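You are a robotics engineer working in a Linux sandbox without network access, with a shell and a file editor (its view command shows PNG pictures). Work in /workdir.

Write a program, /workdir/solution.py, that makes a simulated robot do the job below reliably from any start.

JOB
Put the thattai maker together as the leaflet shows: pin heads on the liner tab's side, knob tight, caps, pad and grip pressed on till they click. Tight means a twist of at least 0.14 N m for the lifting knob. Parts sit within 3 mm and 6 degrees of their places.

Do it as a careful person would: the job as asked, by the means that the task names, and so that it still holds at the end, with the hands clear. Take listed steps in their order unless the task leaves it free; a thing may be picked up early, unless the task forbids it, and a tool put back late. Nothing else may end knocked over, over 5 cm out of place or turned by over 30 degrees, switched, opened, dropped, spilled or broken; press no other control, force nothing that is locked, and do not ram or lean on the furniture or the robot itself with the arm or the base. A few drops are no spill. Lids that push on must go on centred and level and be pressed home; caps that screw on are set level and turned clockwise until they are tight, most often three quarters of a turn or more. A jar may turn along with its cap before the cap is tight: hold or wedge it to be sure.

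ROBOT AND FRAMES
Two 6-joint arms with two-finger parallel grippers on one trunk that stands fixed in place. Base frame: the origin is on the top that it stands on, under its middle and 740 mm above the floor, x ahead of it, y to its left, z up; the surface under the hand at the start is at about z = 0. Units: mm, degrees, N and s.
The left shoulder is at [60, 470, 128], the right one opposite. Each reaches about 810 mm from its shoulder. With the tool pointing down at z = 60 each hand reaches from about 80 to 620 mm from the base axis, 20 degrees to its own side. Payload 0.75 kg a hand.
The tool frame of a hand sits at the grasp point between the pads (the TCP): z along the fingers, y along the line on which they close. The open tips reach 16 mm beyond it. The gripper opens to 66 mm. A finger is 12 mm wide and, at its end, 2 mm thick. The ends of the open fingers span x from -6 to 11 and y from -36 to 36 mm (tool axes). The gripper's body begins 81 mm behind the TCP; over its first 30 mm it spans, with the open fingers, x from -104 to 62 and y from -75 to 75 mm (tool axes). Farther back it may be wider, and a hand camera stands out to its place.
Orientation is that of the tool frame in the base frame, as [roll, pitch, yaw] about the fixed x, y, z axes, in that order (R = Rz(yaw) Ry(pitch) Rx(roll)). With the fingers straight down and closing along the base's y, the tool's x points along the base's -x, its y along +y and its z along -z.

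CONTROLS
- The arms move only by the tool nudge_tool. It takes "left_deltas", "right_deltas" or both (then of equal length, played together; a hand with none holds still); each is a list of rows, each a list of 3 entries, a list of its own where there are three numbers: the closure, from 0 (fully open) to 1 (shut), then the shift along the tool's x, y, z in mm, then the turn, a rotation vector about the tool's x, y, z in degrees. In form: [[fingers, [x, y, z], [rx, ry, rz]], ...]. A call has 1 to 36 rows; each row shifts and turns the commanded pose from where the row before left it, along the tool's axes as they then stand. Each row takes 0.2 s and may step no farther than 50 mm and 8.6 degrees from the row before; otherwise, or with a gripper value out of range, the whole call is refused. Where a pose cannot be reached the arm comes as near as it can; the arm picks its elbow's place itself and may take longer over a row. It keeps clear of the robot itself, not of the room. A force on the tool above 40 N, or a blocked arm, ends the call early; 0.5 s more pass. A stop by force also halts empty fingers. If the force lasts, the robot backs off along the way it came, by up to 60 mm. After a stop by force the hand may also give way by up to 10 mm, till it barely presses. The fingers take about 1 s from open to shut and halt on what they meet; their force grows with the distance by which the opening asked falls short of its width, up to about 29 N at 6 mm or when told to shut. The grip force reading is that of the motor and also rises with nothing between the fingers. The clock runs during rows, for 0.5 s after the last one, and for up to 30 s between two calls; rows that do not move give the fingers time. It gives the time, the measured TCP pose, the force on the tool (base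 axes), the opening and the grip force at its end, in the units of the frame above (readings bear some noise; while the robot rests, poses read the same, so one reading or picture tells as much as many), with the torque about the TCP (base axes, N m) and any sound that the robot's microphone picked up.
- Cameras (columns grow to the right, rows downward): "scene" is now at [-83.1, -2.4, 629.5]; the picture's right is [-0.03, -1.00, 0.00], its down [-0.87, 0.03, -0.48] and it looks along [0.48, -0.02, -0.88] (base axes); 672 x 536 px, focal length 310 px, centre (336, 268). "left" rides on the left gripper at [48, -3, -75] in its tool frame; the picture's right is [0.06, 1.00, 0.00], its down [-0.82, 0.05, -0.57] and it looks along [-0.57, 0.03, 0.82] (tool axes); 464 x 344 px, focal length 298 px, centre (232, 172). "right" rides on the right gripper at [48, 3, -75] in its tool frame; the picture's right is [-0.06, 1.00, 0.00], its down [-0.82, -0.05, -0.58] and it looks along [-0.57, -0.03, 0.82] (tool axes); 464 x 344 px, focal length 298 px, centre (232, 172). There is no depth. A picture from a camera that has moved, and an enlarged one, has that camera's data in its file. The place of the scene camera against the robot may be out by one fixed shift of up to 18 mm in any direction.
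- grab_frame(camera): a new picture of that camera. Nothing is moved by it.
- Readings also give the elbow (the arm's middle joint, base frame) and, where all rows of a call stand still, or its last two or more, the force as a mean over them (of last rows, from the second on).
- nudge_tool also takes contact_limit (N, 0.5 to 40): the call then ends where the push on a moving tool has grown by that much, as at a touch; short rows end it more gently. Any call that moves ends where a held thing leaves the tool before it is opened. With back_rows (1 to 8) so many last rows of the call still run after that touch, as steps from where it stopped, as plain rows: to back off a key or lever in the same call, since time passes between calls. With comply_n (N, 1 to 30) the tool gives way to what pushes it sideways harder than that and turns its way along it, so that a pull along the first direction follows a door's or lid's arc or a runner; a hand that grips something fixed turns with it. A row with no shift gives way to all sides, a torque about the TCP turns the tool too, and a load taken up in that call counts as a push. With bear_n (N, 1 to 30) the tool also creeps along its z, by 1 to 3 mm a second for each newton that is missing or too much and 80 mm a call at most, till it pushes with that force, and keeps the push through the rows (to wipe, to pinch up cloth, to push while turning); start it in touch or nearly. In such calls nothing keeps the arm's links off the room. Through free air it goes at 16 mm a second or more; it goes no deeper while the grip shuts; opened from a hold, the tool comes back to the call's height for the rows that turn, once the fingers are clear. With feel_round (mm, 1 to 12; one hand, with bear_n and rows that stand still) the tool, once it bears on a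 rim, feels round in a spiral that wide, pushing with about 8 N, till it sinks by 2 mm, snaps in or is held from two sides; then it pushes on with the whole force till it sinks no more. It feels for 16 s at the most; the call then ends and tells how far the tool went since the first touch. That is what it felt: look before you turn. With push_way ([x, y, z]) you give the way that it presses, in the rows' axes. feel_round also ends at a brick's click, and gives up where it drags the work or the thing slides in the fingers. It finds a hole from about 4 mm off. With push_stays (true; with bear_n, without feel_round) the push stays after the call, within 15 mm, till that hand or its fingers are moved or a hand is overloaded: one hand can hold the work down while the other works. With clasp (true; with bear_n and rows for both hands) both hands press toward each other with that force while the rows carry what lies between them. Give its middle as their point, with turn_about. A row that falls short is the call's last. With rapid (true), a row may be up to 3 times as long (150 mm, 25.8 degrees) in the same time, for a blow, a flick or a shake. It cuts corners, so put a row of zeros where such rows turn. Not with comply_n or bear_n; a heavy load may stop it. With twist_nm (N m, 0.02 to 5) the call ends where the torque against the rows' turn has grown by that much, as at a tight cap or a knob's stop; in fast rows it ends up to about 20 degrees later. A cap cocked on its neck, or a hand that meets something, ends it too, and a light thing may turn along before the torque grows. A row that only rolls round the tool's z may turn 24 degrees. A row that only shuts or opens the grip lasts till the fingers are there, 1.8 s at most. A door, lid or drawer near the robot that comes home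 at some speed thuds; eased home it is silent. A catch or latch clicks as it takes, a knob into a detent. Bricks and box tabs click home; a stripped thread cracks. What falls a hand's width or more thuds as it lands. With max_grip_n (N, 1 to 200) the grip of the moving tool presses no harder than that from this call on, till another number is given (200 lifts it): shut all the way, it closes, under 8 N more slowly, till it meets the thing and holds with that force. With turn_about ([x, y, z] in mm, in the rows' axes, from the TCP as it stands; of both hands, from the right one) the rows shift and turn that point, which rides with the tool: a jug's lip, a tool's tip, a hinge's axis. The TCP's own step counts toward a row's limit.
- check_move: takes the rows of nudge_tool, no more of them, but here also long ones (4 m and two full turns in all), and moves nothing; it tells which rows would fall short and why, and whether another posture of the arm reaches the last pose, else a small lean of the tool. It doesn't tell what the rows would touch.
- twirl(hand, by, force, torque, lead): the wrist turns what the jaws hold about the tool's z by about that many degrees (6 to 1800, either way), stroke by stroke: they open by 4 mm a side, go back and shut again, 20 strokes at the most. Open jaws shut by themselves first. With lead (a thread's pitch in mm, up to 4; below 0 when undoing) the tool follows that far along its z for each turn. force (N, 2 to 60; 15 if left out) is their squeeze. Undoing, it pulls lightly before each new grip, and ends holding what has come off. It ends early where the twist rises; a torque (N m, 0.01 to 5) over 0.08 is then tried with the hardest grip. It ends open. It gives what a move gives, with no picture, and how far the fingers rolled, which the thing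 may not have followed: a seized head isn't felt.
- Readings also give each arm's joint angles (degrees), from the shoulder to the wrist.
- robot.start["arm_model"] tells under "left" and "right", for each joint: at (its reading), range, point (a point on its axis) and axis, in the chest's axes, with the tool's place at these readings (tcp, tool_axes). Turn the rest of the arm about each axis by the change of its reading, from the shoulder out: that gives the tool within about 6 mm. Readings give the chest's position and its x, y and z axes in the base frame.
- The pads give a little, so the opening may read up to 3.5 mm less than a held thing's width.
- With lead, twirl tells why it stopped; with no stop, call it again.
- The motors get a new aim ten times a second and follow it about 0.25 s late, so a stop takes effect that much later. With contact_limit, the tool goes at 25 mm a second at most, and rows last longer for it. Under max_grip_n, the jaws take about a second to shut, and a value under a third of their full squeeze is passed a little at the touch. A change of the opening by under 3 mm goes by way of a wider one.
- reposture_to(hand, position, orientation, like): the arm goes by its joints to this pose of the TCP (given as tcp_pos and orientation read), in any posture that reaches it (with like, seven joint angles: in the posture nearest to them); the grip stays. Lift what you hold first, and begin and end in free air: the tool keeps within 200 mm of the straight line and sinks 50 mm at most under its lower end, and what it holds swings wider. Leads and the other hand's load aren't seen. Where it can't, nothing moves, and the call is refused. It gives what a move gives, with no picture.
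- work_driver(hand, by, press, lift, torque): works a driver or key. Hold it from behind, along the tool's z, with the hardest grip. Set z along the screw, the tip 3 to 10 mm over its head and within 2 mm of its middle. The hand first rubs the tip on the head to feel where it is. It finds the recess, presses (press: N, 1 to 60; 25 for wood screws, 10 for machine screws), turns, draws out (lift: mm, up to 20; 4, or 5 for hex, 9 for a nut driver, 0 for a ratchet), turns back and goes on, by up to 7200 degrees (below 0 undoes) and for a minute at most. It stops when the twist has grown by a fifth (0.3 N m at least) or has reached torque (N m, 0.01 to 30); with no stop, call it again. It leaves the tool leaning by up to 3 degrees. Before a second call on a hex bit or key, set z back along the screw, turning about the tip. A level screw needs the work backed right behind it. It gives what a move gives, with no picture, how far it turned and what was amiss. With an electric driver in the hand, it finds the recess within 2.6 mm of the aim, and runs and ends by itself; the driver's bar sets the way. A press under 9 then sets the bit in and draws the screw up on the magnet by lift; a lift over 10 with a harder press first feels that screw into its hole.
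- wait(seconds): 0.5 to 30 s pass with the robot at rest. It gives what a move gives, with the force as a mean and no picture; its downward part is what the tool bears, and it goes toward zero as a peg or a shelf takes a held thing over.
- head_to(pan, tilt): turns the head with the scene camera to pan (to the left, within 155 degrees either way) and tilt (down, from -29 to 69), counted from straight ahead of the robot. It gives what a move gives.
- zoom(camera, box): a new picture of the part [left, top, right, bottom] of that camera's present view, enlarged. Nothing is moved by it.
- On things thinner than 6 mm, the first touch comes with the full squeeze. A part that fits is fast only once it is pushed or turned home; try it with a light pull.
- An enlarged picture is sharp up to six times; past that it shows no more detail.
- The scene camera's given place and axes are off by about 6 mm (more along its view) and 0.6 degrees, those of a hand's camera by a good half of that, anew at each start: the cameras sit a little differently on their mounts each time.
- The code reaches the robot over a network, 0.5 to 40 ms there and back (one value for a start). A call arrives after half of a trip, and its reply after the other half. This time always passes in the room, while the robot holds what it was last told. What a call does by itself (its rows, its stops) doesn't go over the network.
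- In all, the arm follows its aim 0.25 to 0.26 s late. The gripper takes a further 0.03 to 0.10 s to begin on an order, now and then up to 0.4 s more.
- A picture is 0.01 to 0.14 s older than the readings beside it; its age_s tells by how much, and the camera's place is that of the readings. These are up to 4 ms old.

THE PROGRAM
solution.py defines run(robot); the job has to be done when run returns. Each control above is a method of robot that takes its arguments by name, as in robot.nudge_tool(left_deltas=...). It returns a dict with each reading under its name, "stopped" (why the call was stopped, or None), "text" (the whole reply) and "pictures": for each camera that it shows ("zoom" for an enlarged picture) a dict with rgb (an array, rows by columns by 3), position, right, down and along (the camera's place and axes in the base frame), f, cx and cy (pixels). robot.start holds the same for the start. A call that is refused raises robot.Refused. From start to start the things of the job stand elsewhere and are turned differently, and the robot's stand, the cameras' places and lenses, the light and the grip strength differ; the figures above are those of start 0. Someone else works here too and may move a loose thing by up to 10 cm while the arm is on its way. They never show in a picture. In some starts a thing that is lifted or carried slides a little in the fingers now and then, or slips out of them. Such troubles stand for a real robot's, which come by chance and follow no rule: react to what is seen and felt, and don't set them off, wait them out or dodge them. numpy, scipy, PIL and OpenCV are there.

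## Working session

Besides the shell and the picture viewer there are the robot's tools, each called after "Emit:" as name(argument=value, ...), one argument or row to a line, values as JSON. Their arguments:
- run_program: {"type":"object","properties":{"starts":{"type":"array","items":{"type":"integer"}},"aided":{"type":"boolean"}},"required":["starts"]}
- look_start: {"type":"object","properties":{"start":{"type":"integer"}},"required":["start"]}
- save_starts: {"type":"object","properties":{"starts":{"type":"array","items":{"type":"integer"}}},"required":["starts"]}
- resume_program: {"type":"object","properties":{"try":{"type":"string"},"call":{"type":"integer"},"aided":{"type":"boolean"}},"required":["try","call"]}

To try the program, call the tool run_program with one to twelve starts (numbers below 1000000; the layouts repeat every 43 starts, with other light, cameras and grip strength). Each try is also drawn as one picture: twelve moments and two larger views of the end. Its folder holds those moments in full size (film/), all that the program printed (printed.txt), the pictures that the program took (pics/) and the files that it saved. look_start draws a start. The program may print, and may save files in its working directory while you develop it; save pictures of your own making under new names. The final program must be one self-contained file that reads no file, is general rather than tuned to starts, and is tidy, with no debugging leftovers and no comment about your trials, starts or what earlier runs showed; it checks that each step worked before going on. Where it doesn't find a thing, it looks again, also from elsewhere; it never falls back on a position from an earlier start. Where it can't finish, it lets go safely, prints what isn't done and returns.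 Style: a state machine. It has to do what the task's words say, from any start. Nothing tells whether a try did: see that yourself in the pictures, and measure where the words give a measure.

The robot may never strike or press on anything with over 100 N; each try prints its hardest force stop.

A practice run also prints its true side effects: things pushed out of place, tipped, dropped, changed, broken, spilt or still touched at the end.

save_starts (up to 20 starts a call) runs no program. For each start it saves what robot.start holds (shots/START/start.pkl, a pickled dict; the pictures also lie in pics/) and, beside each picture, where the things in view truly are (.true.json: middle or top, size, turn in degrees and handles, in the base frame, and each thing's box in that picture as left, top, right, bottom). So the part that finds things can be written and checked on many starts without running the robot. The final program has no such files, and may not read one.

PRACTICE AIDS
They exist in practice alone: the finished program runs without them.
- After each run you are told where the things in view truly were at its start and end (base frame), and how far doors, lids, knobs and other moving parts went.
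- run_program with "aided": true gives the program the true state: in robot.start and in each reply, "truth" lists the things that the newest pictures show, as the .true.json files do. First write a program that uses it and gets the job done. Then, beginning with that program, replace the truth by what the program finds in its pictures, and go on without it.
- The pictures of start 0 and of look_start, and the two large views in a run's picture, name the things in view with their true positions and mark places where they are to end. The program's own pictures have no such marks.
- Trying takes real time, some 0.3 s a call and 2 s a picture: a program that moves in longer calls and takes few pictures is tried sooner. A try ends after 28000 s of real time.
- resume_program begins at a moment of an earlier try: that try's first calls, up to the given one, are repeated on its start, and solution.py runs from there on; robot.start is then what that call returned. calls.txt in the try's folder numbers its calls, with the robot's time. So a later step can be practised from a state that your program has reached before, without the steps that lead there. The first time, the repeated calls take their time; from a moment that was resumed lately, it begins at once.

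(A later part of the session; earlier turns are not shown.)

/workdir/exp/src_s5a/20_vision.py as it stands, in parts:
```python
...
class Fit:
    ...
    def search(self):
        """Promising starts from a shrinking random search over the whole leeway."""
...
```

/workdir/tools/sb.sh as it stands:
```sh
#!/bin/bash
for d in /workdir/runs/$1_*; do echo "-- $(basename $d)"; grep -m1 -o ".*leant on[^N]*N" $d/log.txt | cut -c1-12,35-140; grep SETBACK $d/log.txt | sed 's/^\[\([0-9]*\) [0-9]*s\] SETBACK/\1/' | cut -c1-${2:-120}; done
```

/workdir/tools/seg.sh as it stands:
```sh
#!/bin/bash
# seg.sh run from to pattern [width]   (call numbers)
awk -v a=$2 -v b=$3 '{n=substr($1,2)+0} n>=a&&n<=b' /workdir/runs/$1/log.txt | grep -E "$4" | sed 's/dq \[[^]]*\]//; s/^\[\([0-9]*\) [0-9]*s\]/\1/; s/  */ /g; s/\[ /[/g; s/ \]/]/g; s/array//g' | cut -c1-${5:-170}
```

Emit:
run_program(
  starts=[184,205,185,186,176,191,197,198,202,207,210,213],
)

```text
start 184: the program ran to its end; ended at 1359 s after 756 calls; force stops 0; side effects: none; picture: runs/028_start184/film.png
truly, at the start (base frame, mm): hinged base middle [304.0, 0.0, 47.0], turned 7.0 degrees; liner disc middle [346.0, -232.0, 24.0], turned -83.0 degrees; top plate middle [332.0, 304.0, 23.0], turned -177.0 degrees; lever arm middle [207.0, -272.0, 32.0], turned -179.0 degrees; hinge pin middle [136.0, -223.0, 32.0], turned 91.0 degrees; hinge pin middle [138.0, -333.0, 32.0], turned 91.0 degrees; pressure pad middle [166.0, 294.0, 19.0], turned 20.0 degrees; lifting knob middle [199.0, 360.0, 14.0], turned -114.0 degrees; hand grip middle [129.0, 204.0, 34.0], turned -89.0 degrees; pin cap middle [176.0, 88.0, 32.0], turned -89.0 degrees; pin cap middle [121.0, 87.0, 32.0], turned -89.0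 degrees; checked cloth middle [549.0, -399.0, 16.0], its own corners [[583.0, -364.0, 1.0], [525.0, -300.0, 3.0], [492.0, -469.0, 7.0], [647.0, -483.0, 1.0]], 29% lying open
truly, at the end (base frame, mm): hinged base middle [251.0, -4.0, 47.0], turned -87.0 degrees; liner disc middle [252.0, -20.0, 44.0], turned -87.0 degrees; top plate middle [265.0, 14.0, 45.0], turned -88.0 degrees; lever arm middle [241.0, -4.0, 69.0], turned -87.0 degrees; hinge pin middle [342.0, -2.0, 43.0], turned -95.0 degrees; hinge pin middle [160.0, -10.0, 69.0], turned -177.0 degrees; pressure pad middle [236.0, -3.0, 55.0], turned 20.0 degrees; lifting knob middle [248.0, 86.0, 55.0], turned -140.0 degrees; hand grip middle [313.0, 0.0, 69.0], turned 91.0 degrees; pin cap middle [340.0, 30.0, 43.0], turned -178.0 degrees; pin cap middle [158.0, 22.0, 69.0], turned -177.0 degrees; checked cloth middle [549.0, -399.0, 16.0], its own corners [[583.0, -364.0, 1.0], [525.0, -300.0, 3.0], [492.0, -469.0, 7.0], [647.0, -483.0, 1.0]], 29% lying open
The thattai maker is put together.

start 205: the program ran to its end; ended at 1251 s after 670 calls; force stops 0; side effects: none; picture: runs/028_start205/film.png
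truly, at the start (base frame, mm): hinged base middle [285.0, -2.0, 47.0], turned -85.0 degrees; liner disc middle [375.0, -277.0, 24.0], turned 9.0 degrees; top plate middle [387.0, 223.0, 23.0], turned -3.0 degrees; lever arm middle [258.0, -245.0, 32.0], turned -180.0 degrees; hinge pin middle [188.0, -195.0, 32.0], turned 90.0 degrees; hinge pin middle [188.0, -305.0, 32.0], turned 90.0 degrees; pressure pad middle [195.0, 366.0, 19.0], turned -123.0 degrees; lifting knob middle [240.0, 304.0, 26.0], turned -176.0 degrees; hand grip middle [186.0, 232.0, 34.0], turned -90.0 degrees; pin cap middle [232.0, 115.0, 32.0], turned -90.0 degrees; pin cap middle [177.0, 115.0, 32.0], turned -90.0 degrees; teal parts board middle [307.0, -4.0, 16.0], turned -90.0 degrees; thattai maker leaflet middle [614.0, 47.0, 133.0], turned -92.0 degrees
truly, at the end (base frame, mm): hinged base middle [284.0, -1.0, 47.0], turned -85.0 degrees; liner disc middle [287.0, -15.0, 44.0], turned -85.0 degrees; top plate middle [299.0, 17.0, 45.0], turned -87.0 degrees; lever arm middle [274.0, -2.0, 69.0], turned -86.0 degrees; hinge pin middle [375.0, 4.0, 43.0], turned -26.0 degrees; hinge pin middle [194.0, -10.0, 69.0], turned -175.0 degrees; pressure pad middle [270.0, 0.0, 55.0], turned -126.0 degrees; lifting knob middle [280.0, 89.0, 55.0], turned 45.0 degrees; hand grip middle [346.0, 3.0, 69.0], turned 94.0 degrees; pin cap middle [191.0, 22.0, 69.0], turned -175.0 degrees; pin cap middle [372.0, 36.0, 43.0], turned -175.0 degrees; checked cloth middle [599.0, -399.0, 16.0], its own corners [[633.0, -364.0, 1.0], [575.0, -300.0, 3.0], [542.0, -469.0, 7.0], [697.0, -483.0, 1.0]], 29% lying open
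The thattai maker is put together.

start 185: the program ran to its end; ended at 1247 s after 689 calls; force stops 0; side effects: none; picture: runs/028_start185/film.png
truly, at the start (base frame, mm): hinged base middle [313.0, -35.0, 47.0], turned -89.0 degrees; liner disc middle [377.0, -299.0, 24.0], turned -89.0 degrees; top plate middle [310.0, 206.0, 23.0], turned 95.0 degrees; lever arm middle [247.0, -276.0, 32.0], turned -179.0 degrees; hinge pin middle [176.0, -227.0, 32.0], turned 90.0 degrees; hinge pin middle [178.0, -337.0, 32.0], turned 90.0 degrees; pressure pad middle [223.0, 416.0, 7.0], turned -115.0 degrees; lifting knob middle [257.0, 340.0, 26.0], turned 150.0 degrees; hand grip middle [172.0, 200.0, 34.0], turned -89.0 degrees; pin cap middle [218.0, 83.0, 32.0], turned -89.0 degrees; pin cap middle [163.0, 83.0, 32.0], turned -89.0 degrees; teal parts board middle [294.0, -35.0, 16.0], turned -89.0 degrees; thattai maker leaflet middle [605.0, -68.0, 133.0], turned -95.0 degrees
truly, at the end (base frame, mm): hinged base middle [314.0, -29.0, 47.0], turned -89.0 degrees; liner disc middle [316.0, -45.0, 44.0], turned -89.0 degrees; top plate middle [330.0, -12.0, 45.0], turned -91.0 degrees; lever arm middle [304.0, -29.0, 69.0], turned -89.0 degrees; hinge pin middle [223.0, -32.0, 69.0], turned -179.0 degrees; hinge pin middle [405.0, -30.0, 43.0], turned -179.0 degrees; pressure pad middle [300.0, -27.0, 55.0], turned 78.0 degrees; lifting knob middle [316.0, 61.0, 55.0], turned -172.0 degrees; hand grip middle [376.0, -28.0, 69.0], turned 90.0 degrees; pin cap middle [405.0, 2.0, 43.0], turned -179.0 degrees; pin cap middle [223.0, 0.0, 69.0], turned -179.0 degrees; checked cloth middle [599.0, -399.0, 16.0], its own corners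 [[633.0, -364.0, 1.0], [575.0, -300.0, 3.0], [542.0, -469.0, 7.0], [697.0, -483.0, 1.0]], 29% lying open
The thattai maker is put together.

start 186: the program ran to its end; ended at 1279 s after 705 calls; force stops 0; side effects: none; picture: runs/028_start186/film.png
truly, at the start (base frame, mm): hinged base middle [251.0, -38.0, 47.0], turned -74.0 degrees; liner disc middle [385.0, -285.0, 24.0], turned -90.0 degrees; top plate middle [301.0, 316.0, 23.0], turned 2.0 degrees; lever arm middle [255.0, -261.0, 32.0], turned 180.0 degrees; hinge pin middle [185.0, -211.0, 32.0], turned 90.0 degrees; hinge pin middle [185.0, -321.0, 32.0], turned 90.0 degrees; pressure pad middle [113.0, 180.0, 7.0], turned -24.0 degrees; lifting knob middle [270.0, 120.0, 26.0], turned 176.0 degrees; hand grip middle [185.0, 216.0, 34.0], turned -90.0 degrees; pin cap middle [230.0, 99.0, 32.0], turned -90.0 degrees; pin cap middle [175.0, 99.0, 32.0], turned -90.0 degrees; teal parts board middle [305.0, -20.0, 16.0], turned -90.0 degrees; thattai maker leaflet middle [606.0, 70.0, 133.0], turned -92.0 degrees
truly, at the end (base frame, mm): hinged base middle [277.0, -5.0, 47.0], turned -86.0 degrees; liner disc middle [279.0, -20.0, 44.0], turned -86.0 degrees; top plate middle [291.0, 13.0, 45.0], turned -87.0 degrees; lever arm middle [267.0, -5.0, 69.0], turned -86.0 degrees; hinge pin middle [186.0, -13.0, 69.0], turned 3.0 degrees; hinge pin middle [368.0, -1.0, 43.0], turned -176.0 degrees; pressure pad middle [262.0, -4.0, 55.0], turned -57.0 degrees; lifting knob middle [273.0, 84.0, 55.0], turned -50.0 degrees; hand grip middle [339.0, 1.0, 69.0], turned 94.0 degrees; pin cap middle [184.0, 19.0, 69.0], turned 4.0 degrees; pin cap middle [366.0, 31.0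, 43.0], turned -176.0 degrees; checked cloth middle [599.0, -399.0, 16.0], its own corners [[633.0, -364.0, 1.0], [575.0, -300.0, 3.0], [542.0, -469.0, 7.0], [697.0, -483.0, 1.0]], 29% lying open
high cap: there is no clear way for the left arm
grip: the left hand does not hold the grip
The thattai maker is put together.

start 176: the program ran to its end; ended at 1410 s after 765 calls; force stops 1, the hardest at 42 N; side effects: none; picture: runs/028_start176/film.png
truly, at the start (base frame, mm): hinged base middle [366.0, -19.0, 47.0], turned -91.0 degrees; liner disc middle [400.0, -297.0, 24.0], turned -1.0 degrees; top plate middle [418.0, 240.0, 23.0], turned 85.0 degrees; lever arm middle [292.0, -259.0, 32.0], turned 179.0 degrees; hinge pin middle [223.0, -207.0, 32.0], turned 89.0 degrees; hinge pin middle [221.0, -317.0, 32.0], turned 89.0 degrees; pressure pad middle [128.0, 210.0, 7.0], turned 3.0 degrees; lifting knob middle [136.0, 320.0, 14.0], turned -122.0 degrees; hand grip middle [233.0, 220.0, 34.0], turned -91.0 degrees; pin cap middle [275.0, 102.0, 32.0], turned -91.0 degrees; pin cap middle [220.0, 103.0, 32.0], turned -91.0 degrees; teal parts board middle [347.0, -19.0, 16.0], turned -91.0 degrees; thattai maker leaflet middle [656.0, 4.0, 133.0], turned -93.0 degrees
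truly, at the end (base frame, mm): hinged base middle [295.0, -11.0, 47.0], turned -89.0 degrees; liner disc middle [296.0, -27.0, 44.0], turned -88.0 degrees; top plate middle [311.0, 5.0, 45.0], turned -89.0 degrees; lever arm middle [284.0, -11.0, 69.0], turned -88.0 degrees; hinge pin middle [204.0, -15.0, 69.0], turned -179.0 degrees; hinge pin middle [386.0, -11.0, 43.0], turned -107.0 degrees; pressure pad middle [281.0, -11.0, 55.0], turned 96.0 degrees; lifting knob middle [295.0, 77.0, 55.0], turned -70.0 degrees; hand grip middle [356.0, -9.0, 69.0], turned 90.0 degrees; pin cap middle [203.0, 17.0, 69.0], turned -179.0 degrees; pin cap middle [385.0, 21.0, 43.0], turned 0.0 degrees; checked cloth middle [649.0, -349.0, 16.0], its own corners [[683.0, -314.0, 1.0], [625.0, -250.0, 3.0], [592.0, -419.0, 7.0], [747.0, -433.0, 1.0]], 29% lying open
high cap: the left arm was stopped
The thattai maker is put together.

start 191: the program ran to its end; ended at 1269 s after 686 calls; force stops 0; side effects: none; picture: runs/028_start191/film.png
truly, at the start (base frame, mm): hinged base middle [371.0, 20.0, 47.0], turned -89.0 degrees; liner disc middle [437.0, -244.0, 24.0], turned -89.0 degrees; top plate middle [431.0, 255.0, 23.0], turned -6.0 degrees; lever arm middle [306.0, -222.0, 32.0], turned -179.0 degrees; hinge pin middle [235.0, -173.0, 32.0], turned 91.0 degrees; hinge pin middle [237.0, -283.0, 32.0], turned 91.0 degrees; pressure pad middle [268.0, 200.0, 19.0], turned -78.0 degrees; lifting knob middle [215.0, 180.0, 26.0], turned 87.0 degrees; hand grip middle [228.0, 254.0, 34.0], turned -89.0 degrees; pin cap middle [275.0, 138.0, 32.0], turned -89.0 degrees; pin cap middle [220.0, 137.0, 32.0], turned -89.0 degrees; teal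 parts board middle [352.0, 20.0, 16.0], turned -89.0 degrees; thattai maker leaflet middle [645.0, 12.0, 133.0], turned -91.0 degrees
truly, at the end (base frame, mm): hinged base middle [301.0, 27.0, 47.0], turned -89.0 degrees; liner disc middle [303.0, 11.0, 44.0], turned -88.0 degrees; top plate middle [316.0, 44.0, 45.0], turned -90.0 degrees; lever arm middle [290.0, 27.0, 69.0], turned -89.0 degrees; hinge pin middle [210.0, 22.0, 69.0], turned -177.0 degrees; hinge pin middle [392.0, 27.0, 43.0], turned -4.0 degrees; pressure pad middle [287.0, 29.0, 55.0], turned 28.0 degrees; lifting knob middle [301.0, 117.0, 55.0], turned -16.0 degrees; hand grip middle [362.0, 29.0, 69.0], turned 90.0 degrees; pin cap middle [209.0, 54.0, 69.0], turned 1.0 degrees; pin cap middle [391.0, 59.0, 43.0], turned 2.0 degrees; checked cloth middle [649.0, -349.0, 16.0], its own corners [[683.0, -314.0, 1.0], [625.0, -250.0, 3.0], [592.0, -419.0, 7.0], [747.0, -433.0, 1.0]], 29% lying open
The thattai maker is put together.

start 197: the program ran to its end; ended at 1468 s after 931 calls; force stops 0; side effects: none; picture: runs/028_start197/film.png
truly, at the start (base frame, mm): hinged base middle [390.0, -24.0, 47.0], turned 95.0 degrees; liner disc middle [396.0, -257.0, 24.0], turned 70.0 degrees; top plate middle [430.0, 379.0, 23.0], turned -172.0 degrees; lever arm middle [280.0, -215.0, 32.0], turned 178.0 degrees; hinge pin middle [212.0, -163.0, 32.0], turned 89.0 degrees; hinge pin middle [208.0, -273.0, 32.0], turned 89.0 degrees; pressure pad middle [186.0, 452.0, 7.0], turned 26.0 degrees; lifting knob middle [286.0, 314.0, 26.0], turned -1.0 degrees; hand grip middle [224.0, 264.0, 34.0], turned -92.0 degrees; pin cap middle [266.0, 146.0, 32.0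], turned -92.0 degrees; pin cap middle [211.0, 147.0, 32.0], turned -92.0 degrees; teal parts board middle [337.0, 24.0, 16.0], turned -92.0 degrees; thattai maker leaflet middle [658.0, -34.0, 133.0], turned -90.0 degrees
truly, at the end (base frame, mm): hinged base middle [273.0, 19.0, 47.0], turned -89.0 degrees; liner disc middle [274.0, 4.0, 44.0], turned -89.0 degrees; top plate middle [288.0, 36.0, 45.0], turned -90.0 degrees; lever arm middle [262.0, 20.0, 69.0], turned -88.0 degrees; hinge pin middle [364.0, 19.0, 43.0], turned -98.0 degrees; hinge pin middle [182.0, 15.0, 69.0], turned -178.0 degrees; pressure pad middle [259.0, 21.0, 55.0], turned 96.0 degrees; lifting knob middle [274.0, 109.0, 55.0], turned 37.0 degrees; hand grip middle [334.0, 22.0, 69.0], turned -73.0 degrees; pin cap middle [181.0, 47.0, 69.0], turned -5.0 degrees; pin cap middle [363.0, 51.0, 43.0], turned 180.0 degrees; checked cloth middle [649.0, -349.0, 16.0], its own corners [[683.0, -314.0, 1.0], [625.0, -250.0, 3.0], [592.0, -419.0, 7.0], [747.0, -433.0, 1.0]], 29% lying open
The thattai maker is put together.

start 198: the program ran to its end; ended at 608 s after 332 calls; force stops 0; side effects: none; picture: runs/028_start198/film.png
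truly, at the start (base frame, mm): hinged base middle [376.0, -25.0, 47.0], turned -91.0 degrees; liner disc middle [432.0, -291.0, 24.0], turned -91.0 degrees; top plate middle [435.0, 240.0, 23.0], turned -175.0 degrees; lever arm middle [302.0, -265.0, 32.0], turned 179.0 degrees; hinge pin middle [233.0, -213.0, 32.0], turned 89.0 degrees; hinge pin middle [231.0, -323.0, 32.0], turned 89.0 degrees; pressure pad middle [243.0, -11.0, 19.0], turned -9.0 degrees; lifting knob middle [285.0, 334.0, 26.0], turned -100.0 degrees; hand grip middle [241.0, 213.0, 34.0], turned -91.0 degrees; pin cap middle [284.0, 96.0, 32.0], turned -91.0 degrees; pin cap middle [229.0, 97.0, 32.0], turned -91.0 degrees; teal parts board middle [357.0, -25.0, 16.0], turned -91.0 degrees; thattai maker leaflet middle [664.0, 74.0, 133.0], turned -88.0 degrees
truly, at the end (base frame, mm): hinged base middle [308.0, -19.0, 47.0], turned -89.0 degrees; liner disc middle [310.0, -34.0, 44.0], turned -88.0 degrees; top plate middle [323.0, -2.0, 45.0], turned -89.0 degrees; lever arm middle [302.0, -265.0, 32.0], turned 179.0 degrees; hinge pin middle [233.0, -213.0, 32.0], turned 168.0 degrees; hinge pin middle [399.0, -18.0, 43.0], turned -179.0 degrees; pressure pad middle [286.0, 318.0, 25.0], turned 114.0 degrees; lifting knob middle [284.0, 344.0, 26.0], turned -98.0 degrees; hand grip middle [241.0, 213.0, 34.0], turned -91.0 degrees; pin cap middle [284.0, 96.0, 32.0], turned -91.0 degrees; pin cap middle [398.0, 14.0, 43.0], turned -179.0 degrees; checked cloth middle [649.0, -349.0, 16.0], its own corners [[683.0, -314.0, 1.0], [625.0, -250.0, 3.0], [592.0, -419.0, 7.0], [747.0, -433.0, 1.0]], 29% lying open
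knob: no hand can take the knob as it lies
knob: no hand can take the knob as it lies
knob: no hand can take the knob as it lies
knob: no hand can take the knob as it lies
knob: no hand can take the knob as it lies
knob: no hand can take the knob as it lies
knob: no hand can take the knob as it lies
knob: no hand can take the knob as it lies
Not done: knob, pad, lever, high pin, high cap, grip

start 202: the program ran to its end; ended at 1211 s after 682 calls; force stops 0; side effects: none; picture: runs/028_start202/film.png
truly, at the start (base frame, mm): hinged base middle [417.0, -13.0, 47.0], turned -170.0 degrees; liner disc middle [434.0, -295.0, 24.0], turned -89.0 degrees; top plate middle [396.0, 330.0, 23.0], turned 70.0 degrees; lever arm middle [303.0, -274.0, 32.0], turned -179.0 degrees; hinge pin middle [232.0, -225.0, 32.0], turned 91.0 degrees; hinge pin middle [235.0, -335.0, 32.0], turned 91.0 degrees; pressure pad middle [216.0, 27.0, 19.0], turned -165.0 degrees; lifting knob middle [132.0, 248.0, 14.0], turned 8.0 degrees; hand grip middle [224.0, 202.0, 34.0], turned -89.0 degrees; pin cap middle [271.0, 86.0, 32.0], turned -89.0 degrees; pin cap middle [216.0, 85.0, 32.0], turned -89.0 degrees; teal parts board middle [348.0, -32.0, 16.0], turned -89.0 degrees; thattai maker leaflet middle [650.0, 6.0, 133.0], turned -95.0 degrees
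truly, at the end (base frame, mm): hinged base middle [315.0, 39.0, 47.0], turned -77.0 degrees; liner disc middle [321.0, 24.0, 44.0], turned -79.0 degrees; top plate middle [327.0, 59.0, 45.0], turned -79.0 degrees; lever arm middle [277.0, -286.0, 32.0], turned -177.0 degrees; hinge pin middle [404.0, 57.0, 43.0], turned 45.0 degrees; hinge pin middle [209.0, -349.0, 32.0], turned 92.0 degrees; pressure pad middle [239.0, 275.0, 19.0], turned 30.0 degrees; lifting knob middle [299.0, 127.0, 61.0], turned -12.0 degrees; hand grip middle [183.0, 187.0, 34.0], turned -87.0 degrees; pin cap middle [235.0, 99.0, 21.0], turned 96.0 degrees; pin cap middle [397.0, 88.0, 43.0], turned -168.0 degrees; checked cloth middle [649.0, -349.0, 16.0], its own corners [[683.0, -314.0, 1.0], [625.0, -250.0, 3.0], [592.0, -419.0, 7.0], [747.0, -433.0, 1.0]], 29% lying open
knob: the knob does not go in
knob: the left arm cannot get out of the way
knob: the left hand does not hold the knob
knob: the base is not where it was
knob: the knob has come off its stud
knob: the knob does not go in
knob: the left arm cannot get out of the way
Not done: knob, pad, lever, high pin, high cap, grip

start 207: the program ran to its end; ended at 1458 s after 935 calls; force stops 0; side effects: none; picture: runs/028_start207/film.png
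truly, at the start (base frame, mm): hinged base middle [204.0, -24.0, 47.0], turned -85.0 degrees; liner disc middle [375.0, -326.0, 24.0], turned -99.0 degrees; top plate middle [372.0, 299.0, 23.0], turned -3.0 degrees; lever arm middle [255.0, -261.0, 32.0], turned 180.0 degrees; hinge pin middle [185.0, -211.0, 32.0], turned 90.0 degrees; hinge pin middle [185.0, -321.0, 32.0], turned 90.0 degrees; pressure pad middle [99.0, 155.0, 7.0], turned -147.0 degrees; lifting knob middle [102.0, 290.0, 14.0], turned 150.0 degrees; hand grip middle [185.0, 216.0, 34.0], turned -90.0 degrees; pin cap middle [230.0, 99.0, 32.0], turned -90.0 degrees; pin cap middle [175.0, 99.0, 32.0], turned -90.0 degrees; teal parts board middle [305.0, -20.0, 16.0], turned -90.0 degrees; thattai maker leaflet middle [609.0, 1.0, 133.0], turned -86.0 degrees
truly, at the end (base frame, mm): hinged base middle [272.0, -11.0, 47.0], turned -91.0 degrees; liner disc middle [274.0, -27.0, 44.0], turned -90.0 degrees; top plate middle [288.0, 5.0, 45.0], turned -92.0 degrees; lever arm middle [262.0, -11.0, 69.0], turned -91.0 degrees; hinge pin middle [363.0, -14.0, 43.0], turned -42.0 degrees; hinge pin middle [181.0, -12.0, 69.0], turned 180.0 degrees; pressure pad middle [258.0, -9.0, 55.0], turned 11.0 degrees; lifting knob middle [275.0, 78.0, 55.0], turned 1.0 degrees; hand grip middle [334.0, -12.0, 69.0], turned 88.0 degrees; pin cap middle [182.0, 20.0, 69.0], turned 177.0 degrees; pin cap middle [363.0, 18.0, 43.0], turned -180.0 degrees; checked cloth middle [599.0, -399.0, 16.0], its own corners [[633.0, -364.0, 1.0], [575.0, -300.0, 3.0], [542.0, -469.0, 7.0], [697.0, -483.0, 1.0]], 29% lying open
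The thattai maker is put together.

start 210: the program ran to its end; ended at 1383 s after 747 calls; force stops 0; side effects: none; picture: runs/028_start210/film.png
truly, at the start (base frame, mm): hinged base middle [371.0, -47.0, 47.0], turned 95.0 degrees; liner disc middle [376.0, -249.0, 24.0], turned 88.0 degrees; top plate middle [369.0, 214.0, 23.0], turned 80.0 degrees; lever arm middle [260.0, -241.0, 32.0], turned -179.0 degrees; hinge pin middle [190.0, -192.0, 32.0], turned 91.0 degrees; hinge pin middle [191.0, -302.0, 32.0], turned 91.0 degrees; pressure pad middle [239.0, 191.0, 19.0], turned -12.0 degrees; lifting knob middle [263.0, 78.0, 26.0], turned -32.0 degrees; hand grip middle [182.0, 235.0, 34.0], turned -89.0 degrees; pin cap middle [229.0, 119.0, 32.0], turned -89.0 degrees; pin cap middle [174.0, 118.0, 32.0], turned -89.0 degrees; teal parts board middle [306.0, 1.0, 16.0], turned -89.0 degrees; thattai maker leaflet middle [615.0, -37.0, 133.0], turned -89.0 degrees
truly, at the end (base frame, mm): hinged base middle [294.0, -1.0, 47.0], turned -87.0 degrees; liner disc middle [296.0, -16.0, 44.0], turned -87.0 degrees; top plate middle [309.0, 16.0, 45.0], turned -88.0 degrees; lever arm middle [284.0, -2.0, 69.0], turned -87.0 degrees; hinge pin middle [203.0, -8.0, 69.0], turned -163.0 degrees; hinge pin middle [385.0, 2.0, 43.0], turned -97.0 degrees; pressure pad middle [280.0, 0.0, 55.0], turned 65.0 degrees; lifting knob middle [292.0, 88.0, 55.0], turned 96.0 degrees; hand grip middle [356.0, 2.0, 69.0], turned 92.0 degrees; pin cap middle [383.0, 34.0, 43.0], turned 4.0 degrees; pin cap middle [201.0, 24.0, 69.0], turned -176.0 degrees; checked cloth middle [599.0, -399.0, 16.0], its own corners [[633.0, -364.0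, 1.0], [575.0, -300.0, 3.0], [542.0, -469.0, 7.0], [697.0, -483.0, 1.0]], 29% lying open
liner: the knob lies otherwise than it seemed
liner: the liner is not where it was
The thattai maker is put together.

start 213: the program ran to its end; ended at 1316 s after 775 calls; force stops 0; side effects: none; picture: runs/028_start213/film.png
truly, at the start (base frame, mm): hinged base middle [269.0, -15.0, 47.0], turned -90.0 degrees; liner disc middle [328.0, -356.0, 24.0], turned 180.0 degrees; top plate middle [346.0, 311.0, 23.0], turned 169.0 degrees; lever arm middle [199.0, -256.0, 32.0], turned 180.0 degrees; hinge pin middle [129.0, -205.0, 32.0], turned 90.0 degrees; hinge pin middle [128.0, -315.0, 32.0], turned 90.0 degrees; pressure pad middle [101.0, 24.0, 19.0], turned 153.0 degrees; lifting knob middle [163.0, 384.0, 14.0], turned -62.0 degrees; hand grip middle [131.0, 222.0, 34.0], turned -90.0 degrees; pin cap middle [176.0, 105.0, 32.0], turned -90.0 degrees; pin cap middle [121.0, 105.0, 32.0], turned -90.0 degrees; teal parts board middle [250.0, -15.0, 16.0], turned -90.0 degrees; thattai maker leaflet middle [568.0, -51.0, 133.0], turned -91.0 degrees
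truly, at the end (base frame, mm): hinged base middle [269.0, -14.0, 47.0], turned -91.0 degrees; liner disc middle [270.0, -31.0, 44.0], turned -90.0 degrees; top plate middle [285.0, 2.0, 45.0], turned -92.0 degrees; lever arm middle [259.0, -16.0, 69.0], turned -91.0 degrees; hinge pin middle [178.0, -15.0, 69.0], turned -105.0 degrees; hinge pin middle [360.0, -17.0, 43.0], turned -89.0 degrees; pressure pad middle [255.0, -12.0, 55.0], turned -89.0 degrees; lifting knob middle [273.0, 75.0, 55.0], turned 108.0 degrees; hand grip middle [331.0, -17.0, 69.0], turned 87.0 degrees; pin cap middle [178.0, 17.0, 69.0], turned -1.0 degrees; pin cap middle [360.0, 15.0, 43.0], turned 179.0 degrees; checked cloth middle [549.0, -399.0, 16.0], its own corners [[583.0, -364.0, 1.0], [525.0, -300.0, 3.0], [492.0, -469.0, 7.0], [647.0, -483.0, 1.0]], 29% lying open
The thattai maker is put together.
```

```bash
cd /workdir && tools/sb.sh 028
```

```text
-- 028_start176
624 high cap fetch the left arm was stopped @ pick pinch settle
-- 028_start184
-- 028_start185
-- 028_start186
545 high cap fetch there is no clear way for the left arm @ pick pinch travel
616 grip fetch the left hand does not hold the grip @ lift check_hold
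-- 028_start191
-- 028_start197
-- 028_start198
315 knob regrasp no hand can take the knob as it lies @ 
318 knob regrasp no hand can take the knob as it lies @ 
320 knob regrasp no hand can take the knob as it lies @ 
322 knob regrasp no hand can take the knob as it lies @ 
324 knob regrasp no hand can take the knob as it lies @ 
326 knob regrasp no hand can take the knob as it lies @ 
328 knob regrasp no hand can take the knob as it lies @ 
330 knob regrasp no hand can take the knob as it lies @ 
-- 028_start202
408 knob insert the knob does not go in @ 
409 knob take_stock the left arm cannot get out of the way @ park
409 knob recover the left hand does not hold the knob @ check_hold
449 knob place_base the base is not where it was @ slide_base pick pinch confirm
572 knob screw the knob has come off its stud @ regrip
674 knob insert the knob does not go in @ 
677 knob take_stock the left arm cannot get out of the way @ park
-- 028_start205
-- 028_start207
-- 028_start210
49 liner place_base the knob lies otherwise than it seemed @ slide_base <genexpr> relay pick pinch confirm reconsider
121 liner fetch the liner is not where it was @ pick pinch confirm
-- 028_start213
```

```bash
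cd /workdir; tools/seg.sh 028_start198 0 318 'SETBACK|LAID|SURVEY|SLID|PINCH.*(pad|knob)' 230 | sed 's/leaflet True [^b]*//'; echo; tools/seg.sh 028_start202 0 412 'SETBACK|LAID|SURVEY|SLID|PINCH.*(pad|knob)|INS knob|DONE' 230 | sed 's/leaflet True [^b]*//'
```

```text
22 SURVEY missing [] base [376.4 -7. 49.] yaw -90.8 tilt 0.0 pad [242.5 7. 19.] tilt 0 hd -20 knob [15.4 51.3 12.4] tilt 76 hd -108 15s
90 PINCH left pad [242.4 6.9 19.] tilt 0 hd -41 w 20.8 q [77. 31. 86. -26. 54. 74.] tilt 22 off [-0.5 0.7 -0.1]
104 LAID [283. 334. 12.] [0. 0. 1.]
104 SLID [376.3 -7. 49.] yaw -90.8 tilt 0.0 2.05
109 SURVEY missing [] base [376.4 -7. 49.] yaw -90.8 tilt 0.0 pad [284. 336.4 25.] tilt 53 hd -89 knob [15.3 51.4 12.4] tilt 76 hd -108 2s
125 SLID [308.3 -0.7 49.] yaw -88.8 tilt 0.0 0.69
129 SURVEY missing [] base [308.3 -1. 49.] yaw -88.8 tilt 0.0 pad [284. 336.8 25.] tilt 53 hd -89 knob [15.2 51.6 12.4] tilt 76 hd -108 1s
315 SETBACK knob regrasp no hand can take the knob as it lies @ 
318 SURVEY missing [] base [307.8 -0.6 49.1] yaw -88.5 tilt 0.1 pad [284.2 336.4 24.7] tilt 53 hd -89 knob [15.6 51.5 12.4] tilt 76 hd -108 1s
318 SETBACK knob regrasp no hand can take the knob as it lies @ 

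21 SURVEY missing [] base [432.5 -11.9 49.] yaw -169.9 tilt 0.0 pad [231.1 28.9 19.] tilt 0 hd 11 knob [147.2 250.5 14.] tilt 0 hd -123 18s
121 PINCH left pad [231.1 29.2 19.] tilt 0 hd 33 w 21.1 q [64. 32. 84. 15. 70. -107.] tilt 15 off [0.1 0.6 -1.]
135 LAID [320. 170. 12.] [0. 0. 1.]
135 SLID [432.5 -11.7 49.] yaw -169.9 tilt 0.0 6.66
138 SURVEY missing [] base [432.9 -11.6 49.] yaw -169.9 tilt 0.1 pad [319.2 169.2 19.5] tilt 0 hd 133 knob [147.5 250.8 14.] tilt 0 hd -117 1s
155 SLID [327.9 -55.7 49.] yaw -93.0 tilt 0.0 1.15
159 SURVEY missing [] base [328.5 -56.1 49.] yaw -93.0 tilt 0.0 pad [319.1 169.1 19.4] tilt 0 hd 137 knob [147.3 250.9 14.] tilt 0 hd -114 1s
173 SLID [320.3 -37.7 49.] yaw -93.1 tilt 0.0 0.87
177 SURVEY missing [] base [320.4 -37.8 49.] yaw -93.1 tilt 0.0 pad [319. 169.2 19.4] tilt 0 hd 137 knob [147.2 251. 14.] tilt 0 hd -113 2s
215 DONE liner [-0.1 1.2 0.2] base [320.5 -37.7 49.1] yaw -93.1 tilt 0.0
262 DONE plate [-0.3 0.7 0.4] base [320.2 -37.6 49.1] yaw -92.9 tilt 0.0
312 DONE low pin [-0.1 0.6 0.1] base [320.3 -37.6 49.2] yaw -93.1 tilt 0.1
367 DONE low cap [0.3 0.6 0.5] base [320.3 -36.9 49.2] yaw -92.7 tilt 0.1
377 PINCH left knob [147.5 250.8 14.] tilt 0 hd -116 w 26.4 q [71. -9. 142. -2. 49. -48.] tilt 0 off [-0.7 0.2 0.2]
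387 INS knob (14,) seen 0.74 [29.8 3.3 0.7] inhand [-0.8 0.1 0.2] [0.3 -0.4 0.]
392 INS knob (14,) seen 0.65 [12.6 0.6 0.6] inhand [-0.6 0.1 -0.2] [0.8 0.2 0.]
396 INS knob (4.5,) seen 0.66 [8.8 0.6 2.6] inhand [-0.8 0.2 -4.8] [0.3 -2.1 -0.]
400 INS knob (4.5,) seen 0.56 [9.2 4.3 1.2] inhand [1.9 -0. -6.3] [0.6 -3.2 0.1]
404 INS knob (4.5,) seen 0.56 [8.8 10.1 2.6] inhand [5.3 -0.2 -6.3] [0.4 -7.1 0.2]
408 INS knob (4.5,) seen 0.51 [10.1 7.6 0.6] inhand [3.9 -0.2 -4.8] [0.3 -8.9 0.2]
408 SETBACK knob insert the knob does not go in @ 
409 SETBACK knob take_stock the left arm cannot get out of the way @ park
409 SETBACK knob recover the left hand does not hold the knob @ check_hold
```

```bash
cd /workdir && tools/seg.sh 028_start202 378 400 'obs|mv|>>' 170; python3 tools/show.py '028_start202' 390 391 392 394 395 396 -c 3 -s 0.9
```

```text
378 mv l 8 [147.8 252.2 75.3] err [0.11 0.61 0.51] w 26.4 
380 mv l 38 [324.5 52.7 100.6] err [-0.26 1.79 0.25] w 26.4 
382 mv r 21 [322. -62.7 94.3] err [0.6 -0.2 0.29] w 65.5 
383 obs left all 0.72 n301 [-0.96 -0.11 -0.33 0.16 -0.41 0.15] a0.7 0.1s
384 obs right all 0.66 n890 [1.03 -0.53 -0.18 -0.21 -0.05 -0.16] a0.4 0.3s
385 obs left base 0.65 n355 [0.08 -0.09 0.11 -0.04 0.06 0.43] a0.5 0.1s
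385 obs left plate 0.56 n208 [-0.04 -0.21 0.9 0.05 0.02 -0.09] a0.7 0.1s
385 obs left knob 0.65 n42 [-0.03 0.14 -0.24 0.47 -0.19 0.01] a0.2 0.0s
386 obs right base 0.69 n239 [-0.09 -0.23 0.05 0.06 0.21 -0.2] a0.6 0.1s
386 obs right plate 0.72 n211 [-0.05 -0.27 0.12 0.07 0.05 -0.] a0.3 0.1s
386 obs right knob 0.74 n54 [-0.07 0.38 0.02 -0.14 -0.25 -0.] a0.3 0.0s
387 obs scene base 0.77 n1462 [0.12 0.22 -0.24 0.02 -0.01 -0.13] a0.6 0.1s
387 obs scene plate 0.75 n817 [0.22 0.03 -0.48 -0.05 0.02 -0.1] a0.5 0.1s
387 obs scene knob none
388 mv l 5 [324. 51.1 82.7] err [-0.66 0.94 -2.08] w 26.4 
389 mv l 1 [324.3 50.2 83.9] err [-0.36 0.04 -0.88] w 26.4 
390 obs left base 0.62 n313 [0.3 -1.03 -0.02 -0.09 -0.17 0.06] a2.5 0.1s
390 obs left plate 0.71 n160 [0.13 4.81 6.75 1.57 -0.34 -0.02] a2.4 0.1s
390 obs left knob 0.62 n42 [-0.01 0.05 -0.09 0.05 -0.01 -0.02] a0.1 0.0s
391 obs right base 0.60 n209 [-0.85 -15.61 -1.71 -0.28 0.08 -0.37] a2.7 0.3s
391 obs right plate 0.67 n207 [0.07 2.21 -1.43 -1.35 0.14 0.07] a1.4 0.1s
391 obs right knob 0.65 n57 [0.03 0.7 0.29 -0.65 -0.27 -0.] a0.7 0.0s
392 obs scene base 0.25 n1181 [-0.74 3.68 0.33 -0.44 -0.07 0.07] a3.2 0.9s
392 obs scene plate 0.71 n767 [0.5 9.82 -5.14 -0.21 0.31 0.33] a3.3 0.3s
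392 obs scene knob none
393 mv l 6 C [324.1 50.4 77.] err [-0.04 0.04 1.16] w 26.4 
394 obs left base 0.66 n155 [0.38 6.78 0.77 -0.18 0.01 0.54] a3.9 0.1s
394 obs left plate 0.70 n157 [-0.14 1.27 2.46 -0.02 -0.06 0.25] a2.2 0.1s
394 obs left knob 0.66 n48 [-0.02 0.1 -0.48 0.58 -0.2 0.04] a0.4 0.0s
395 obs right base 0.62 n249 [0.28 -2.77 -2.61 -0.02 0.1 0.12] a4.8 0.3s
395 obs right plate 0.64 n245 [0.13 -0.35 -0.46 0.14 -0.09 0.14] a1.1 0.1s
395 obs right knob 0.65 n59 [0.03 0.82 3.92 2.13 0.11 0.03] a1.1 0.1s
396 obs scene base 0.56 n1103 [0. -4.14 -2.01 -0.49 0.27 -0.75] a2.1 0.6s
396 obs scene plate 0.69 n753 [0.53 -0.13 -1.01 -0.02 0.12 0.34] a1.5 0.1s
396 obs scene knob none
397 mv l 25 C [323.3 50.1 76.] err [0.29 -1.13 6.67] w 26.4 
398 obs left base 0.69 n159 [0.73 5.01 1.57 -0.1 -0.06 0.44] a3.5 0.1s
398 obs left plate 0.70 n158 [-0. -0.19 0.9 -0.06 -0.05 -0.] a0.8 0.1s
398 obs left knob 0.48 n53 [-0.36 -2.52 0.1 0.39 -0.32 -0.07] a1.0 0.1s
399 obs right base 0.58 n271 [0.02 -0.69 -0.3 -0.13 -0.46 0.08] a1.9 0.3s
399 obs right plate 0.59 n270 [-0.1 -0.29 0.09 -0.06 -0.41 -0.02] a1.1 0.2s
399 obs right knob 0.56 n59 [0.12 -0.02 1.07 0.85 -0.1 -0.04] a1.0 0.1s
400 obs scene base 0.56 n1128 [1. -4.02 -1.68 -0.31 0.27 -0.43] a1.7 0.5s
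400 obs scene plate 0.70 n749 [0.38 -0.11 -0.8 -0.02 0.07 0.37] a1.6 0.1s
400 obs scene knob none
```

View /workdir/pics/m.png

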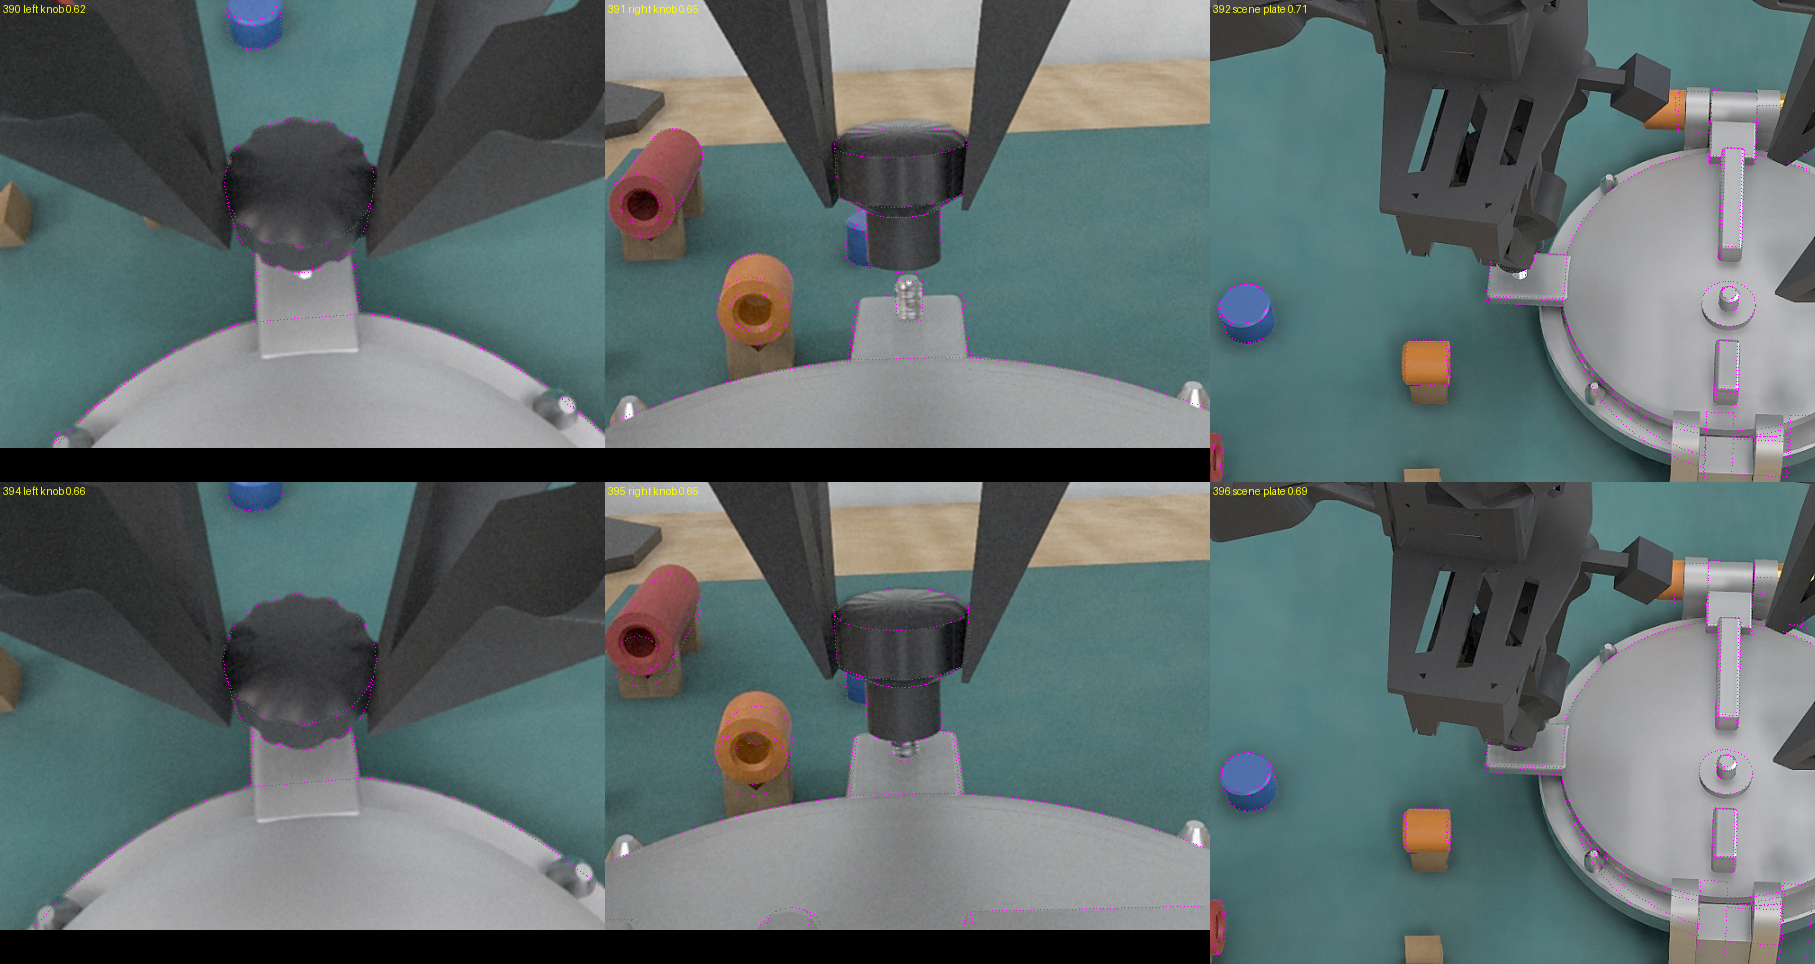

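```bash
cd /workdir && tools/seg.sh 028_start198 0 24 'obs.*knob' 170; python3 - <<'E'
import glob,re,numpy as np,collections
R=collections.defaultdict(list)
for d in sorted(glob.glob('runs/02[678]_start*')):
    if d[-3:] in('142','202'): continue
    for l in open(d+'/log.txt'):
        k=re.search(r'===== (\w+) (.*)',l)
        if k: state,step=k[1],k[2]
        m=re.search(r'^\[(\d+).*obs (\w+) (\w+) (\S+) n(\d+) \[(.*?)\]',l)
        if m and state in('present','insert','screw','verify','straighten','back_up') and m[3]!='all':
            v=np.array(m[6].split(),float)
            if np.linalg.norm(v[:3])>4.5 and float(m[4])>.42: R[m[3]].append(f"{d.split('start')[1]}/{m[1]} {state[:4]}:{step.split()[-1]} {m[2][0]} {m[4]} {np.linalg.norm(v[:3]):.0f}")
for k,v in R.items(): print(k,len(v),'; '.join(v[:14]))
E
tools/seg.sh 028_start176 612 628 'SETBACK|mv|>>|=====' 330; tools/seg.sh 028_start186 538 546 'SETBACK|mv|>>|=====' 200; tools/seg.sh 028_start186 606 622 'SETBACK|PINCH|mv|>>|=====' 200
```

```text
22 obs scene knob 0.60 n42 [-0.41 -0.21 0.54 -0.62 0. -0.51] a0.2 0.1s
lever 9 10/517 inse:lever l 0.80 5; 10/521 inse:lever l 0.79 5; 50/652 inse:lever s 0.82 5; 143/542 pres:lever l 0.73 12; 143/742 stra:grip s 0.70 11; 143/744 stra:grip l 0.81 5; 146/692 veri:grip l 0.82 5; 205/456 inse:lever l 0.79 5; 213/558 pres:lever s 0.72 8
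cap 28 10/649 veri:cap s 0.85 7; 50/206 pres:cap r 0.76 5; 50/767 veri:cap s 0.80 10; 72/220 inse:cap s 0.65 5; 72/247 veri:cap s 0.76 5; 72/671 pres:cap r 0.65 5; 72/706 veri:cap s 0.83 10; 129/592 veri:cap s 0.84 7; 132/724 veri:cap s 0.78 5; 134/597 pres:cap r 0.75 5; 134/633 veri:cap s 0.85 7; 137/601 veri:cap s 0.77 6; 147/208 pres:cap r 0.77 6; 162/185 pres:cap r 0.64 5
knob 3 50/272 inse:knob r 0.61 5; 185/259 pres:knob l 0.60 8; 185/260 pres:knob r 0.63 5
plate 8 50/596 pres:pad l 0.74 8; 134/439 veri:knob l 0.58 5; 143/319 pres:knob l 0.72 8; 143/321 pres:knob s 0.68 8; 143/498 pres:pad r 0.65 10; 143/499 pres:pad s 0.65 7; 205/383 veri:knob l 0.59 5; 205/384 veri:knob s 0.66 5
pin 4 50/739 back:cap r 0.78 5; 9/287 back:cap r 0.77 6; 9/637 back:cap r 0.82 5; 186/578 back:cap r 0.77 5
base 19 132/559 inse:pad s 0.71 6; 134/439 veri:knob l 0.46 6; 143/320 pres:knob r 0.64 14; 143/323 pres:knob l 0.70 6; 143/324 pres:knob r 0.75 9; 143/327 inse:knob l 0.71 6; 143/544 pres:lever s 0.55 11; 143/549 pres:lever l 0.58 11; 143/551 pres:lever s 0.61 10; 143/556 pres:lever l 0.56 9; 143/558 pres:lever s 0.62 9; 143/560 inse:lever l 0.58 8; 143/562 inse:lever s 0.62 8; 143/564 inse:lever l 0.57 7
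pad 4 143/497 pres:pad l 0.79 5; 143/498 pres:pad r 0.69 10; 143/499 pres:pad s 0.67 11; 143/504 pres:pad l 0.77 6
liner 1 143/797 veri:liner s 0.73 13
grip 2 176/703 pres:grip s 0.76 6; 176/708 pres:grip l 0.86 6
612 mv l 25 [330.1 420.5 249.8] err [0.15 0.56 -0.19] w 65.9 
613 mv r 8 [208.8 -32.5 123.7] err [0.43 0.12 -1.56] w 31.6 
613 ===== verify high pin
616 ===== fetch high cap
617 mv r 24 [328.8 -451.1 247.8] err [-1.27 -1.11 -2.21] w 65.6 
618 mv l 18 [279.7 125.8 87.] err [0.17 0.51 0.28] w 65.9 
621 mv l 3 [280.9 122.8 80.5] err [1.39 -3.14 16.43] w 29.7 
622 mv l 3 [281.3 122.1 80.] err [1.79 -3.84 16.03] w 29.2 
623 mv l 3 [281.3 122.3 79.5] err [1.79 -3.64 15.53] w 29.2 
624 >> nudge_tool stopped= stopped in row 7 (left hand): the force on the tool passed its limit at 42 N (the readings are from after the stop); the commanded pose is now the measured one stops so far: 1, the hardest at 42 N stopped in row 7 (left hand): the force on the tool passed its limit at 42 N (the readings are from after 
624 mv l 2 [280.4 122. 81.1] err [0.89 -3.94 17.13] w 31.1 STOP
624 SETBACK high cap fetch the left arm was stopped @ pick pinch settle
624 ===== recover high cap
624 ===== take_stock high cap
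625 >> nudge_tool stopped= None stops so far: 1, the hardest at 42 N
625 mv l 18 [328.8 421.2 247.1] err [-1.18 1.29 -2.92] w 32.1 
627 ===== fetch high cap
628 >> nudge_tool stopped= None stops so far: 1, the hardest at 42 N
540 mv l 25 [329.6 420. 250.1] err [-0.49 0.04 -0.12] w 65.5 
541 mv r 8 [182.2 -54.9 126.7] err [0.01 0.21 -0.16] w 31.7 
541 ===== verify high pin
544 ===== fetch high cap
545 mv r 23 [329. -449.5 248.] err [-0.99 0.55 -1.93] w 65.8 
545 SETBACK high cap fetch there is no clear way for the left arm @ pick pinch travel
545 ===== recover high cap
545 ===== take_stock high cap
606 ===== fetch grip
607 mv l 12 [181.9 208.6 89.4] err [1.72 0.7 2.38] w 65.8 
610 mv l 3 [181.1 208.3 63.9] err [0.78 0.56 -0.68] w 35.9 
613 mv l 4 [180.4 208.7 45.4] err [0.12 0.91 -0.64] w 35.9 
614 mv l 2 C [181.6 207.7 42.7] err [1.28 -0.05 0.57] w 35.9 
615 PINCH left grip [180.2 207.7 33.6] tilt 90 hd 90 w 20.3 q [65. -1. 130. -6. 53. -28.] tilt 0 off [0.2 -1.2 0.6]
616 >> nudge_tool stopped= stopped in row 10 (left hand): the held thing left the tool; the commanded pose is now the measured one stopped in row 10 (left hand): the held thing left the tool; the comm
616 mv l 8 [182.8 207.7 83.4] err [1.2 0.15 -4.26] w 0.0 STOP
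616 SETBACK grip fetch the left hand does not hold the grip @ lift check_hold
616 ===== recover grip
619 ===== take_stock grip
620 mv l 22 [328.5 420.6 247.1] err [-1.65 0.7 -3.07] w 35.9 
```

```bash
cd /workdir
ls runs | tail -2; tools/seg.sh 028_start176 617 640 'SETBACK|PINCH|obs.*cap|=====' 200; python3 tools/show.py '028_start176' 619 629 632 -c 3 -s 1.0
```

```text
dry8
dry9
619 obs left cap 0.87 n69 [0. 1.96 0.43 -0.18 0.07 0.69] a1.3 0.0s
620 obs left cap 0.93 n134 [0.09 0.85 0.75 -0.16 0.01 0.57] a0.7 0.1s
624 SETBACK high cap fetch the left arm was stopped @ pick pinch settle
624 ===== recover high cap
624 ===== take_stock high cap
627 obs scene cap none
627 obs scene cap 0.57 n32 [-0.34 -0.29 0.71 -0.55 -0.07 0.08] a0.3 0.2s
627 ===== fetch high cap
630 obs left cap 0.85 n76 [-0.37 1.96 0.54 -0.01 0.07 0.03] a1.4 0.0s
631 obs left cap 0.92 n156 [0.2 0.09 0.39 0.14 -0.12 0.15] a0.8 0.1s
633 obs left cap 0.87 n85 [-0.22 0.47 -0.08 -0.13 0.03 0.03] a0.9 0.0s
634 obs left cap 0.91 n160 [-0.06 0.1 -0.01 0.12 0.01 0.01] a0.4 0.0s
639 PINCH left cap [276.6 123.1 31.9] tilt 90 hd 90 w 17.0 q [55. 11. 116. 21. 34. -48.] tilt 22 off [-0.1 0.3 -0.3]
640 ===== present high cap
no pic 629
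no pic 632
```

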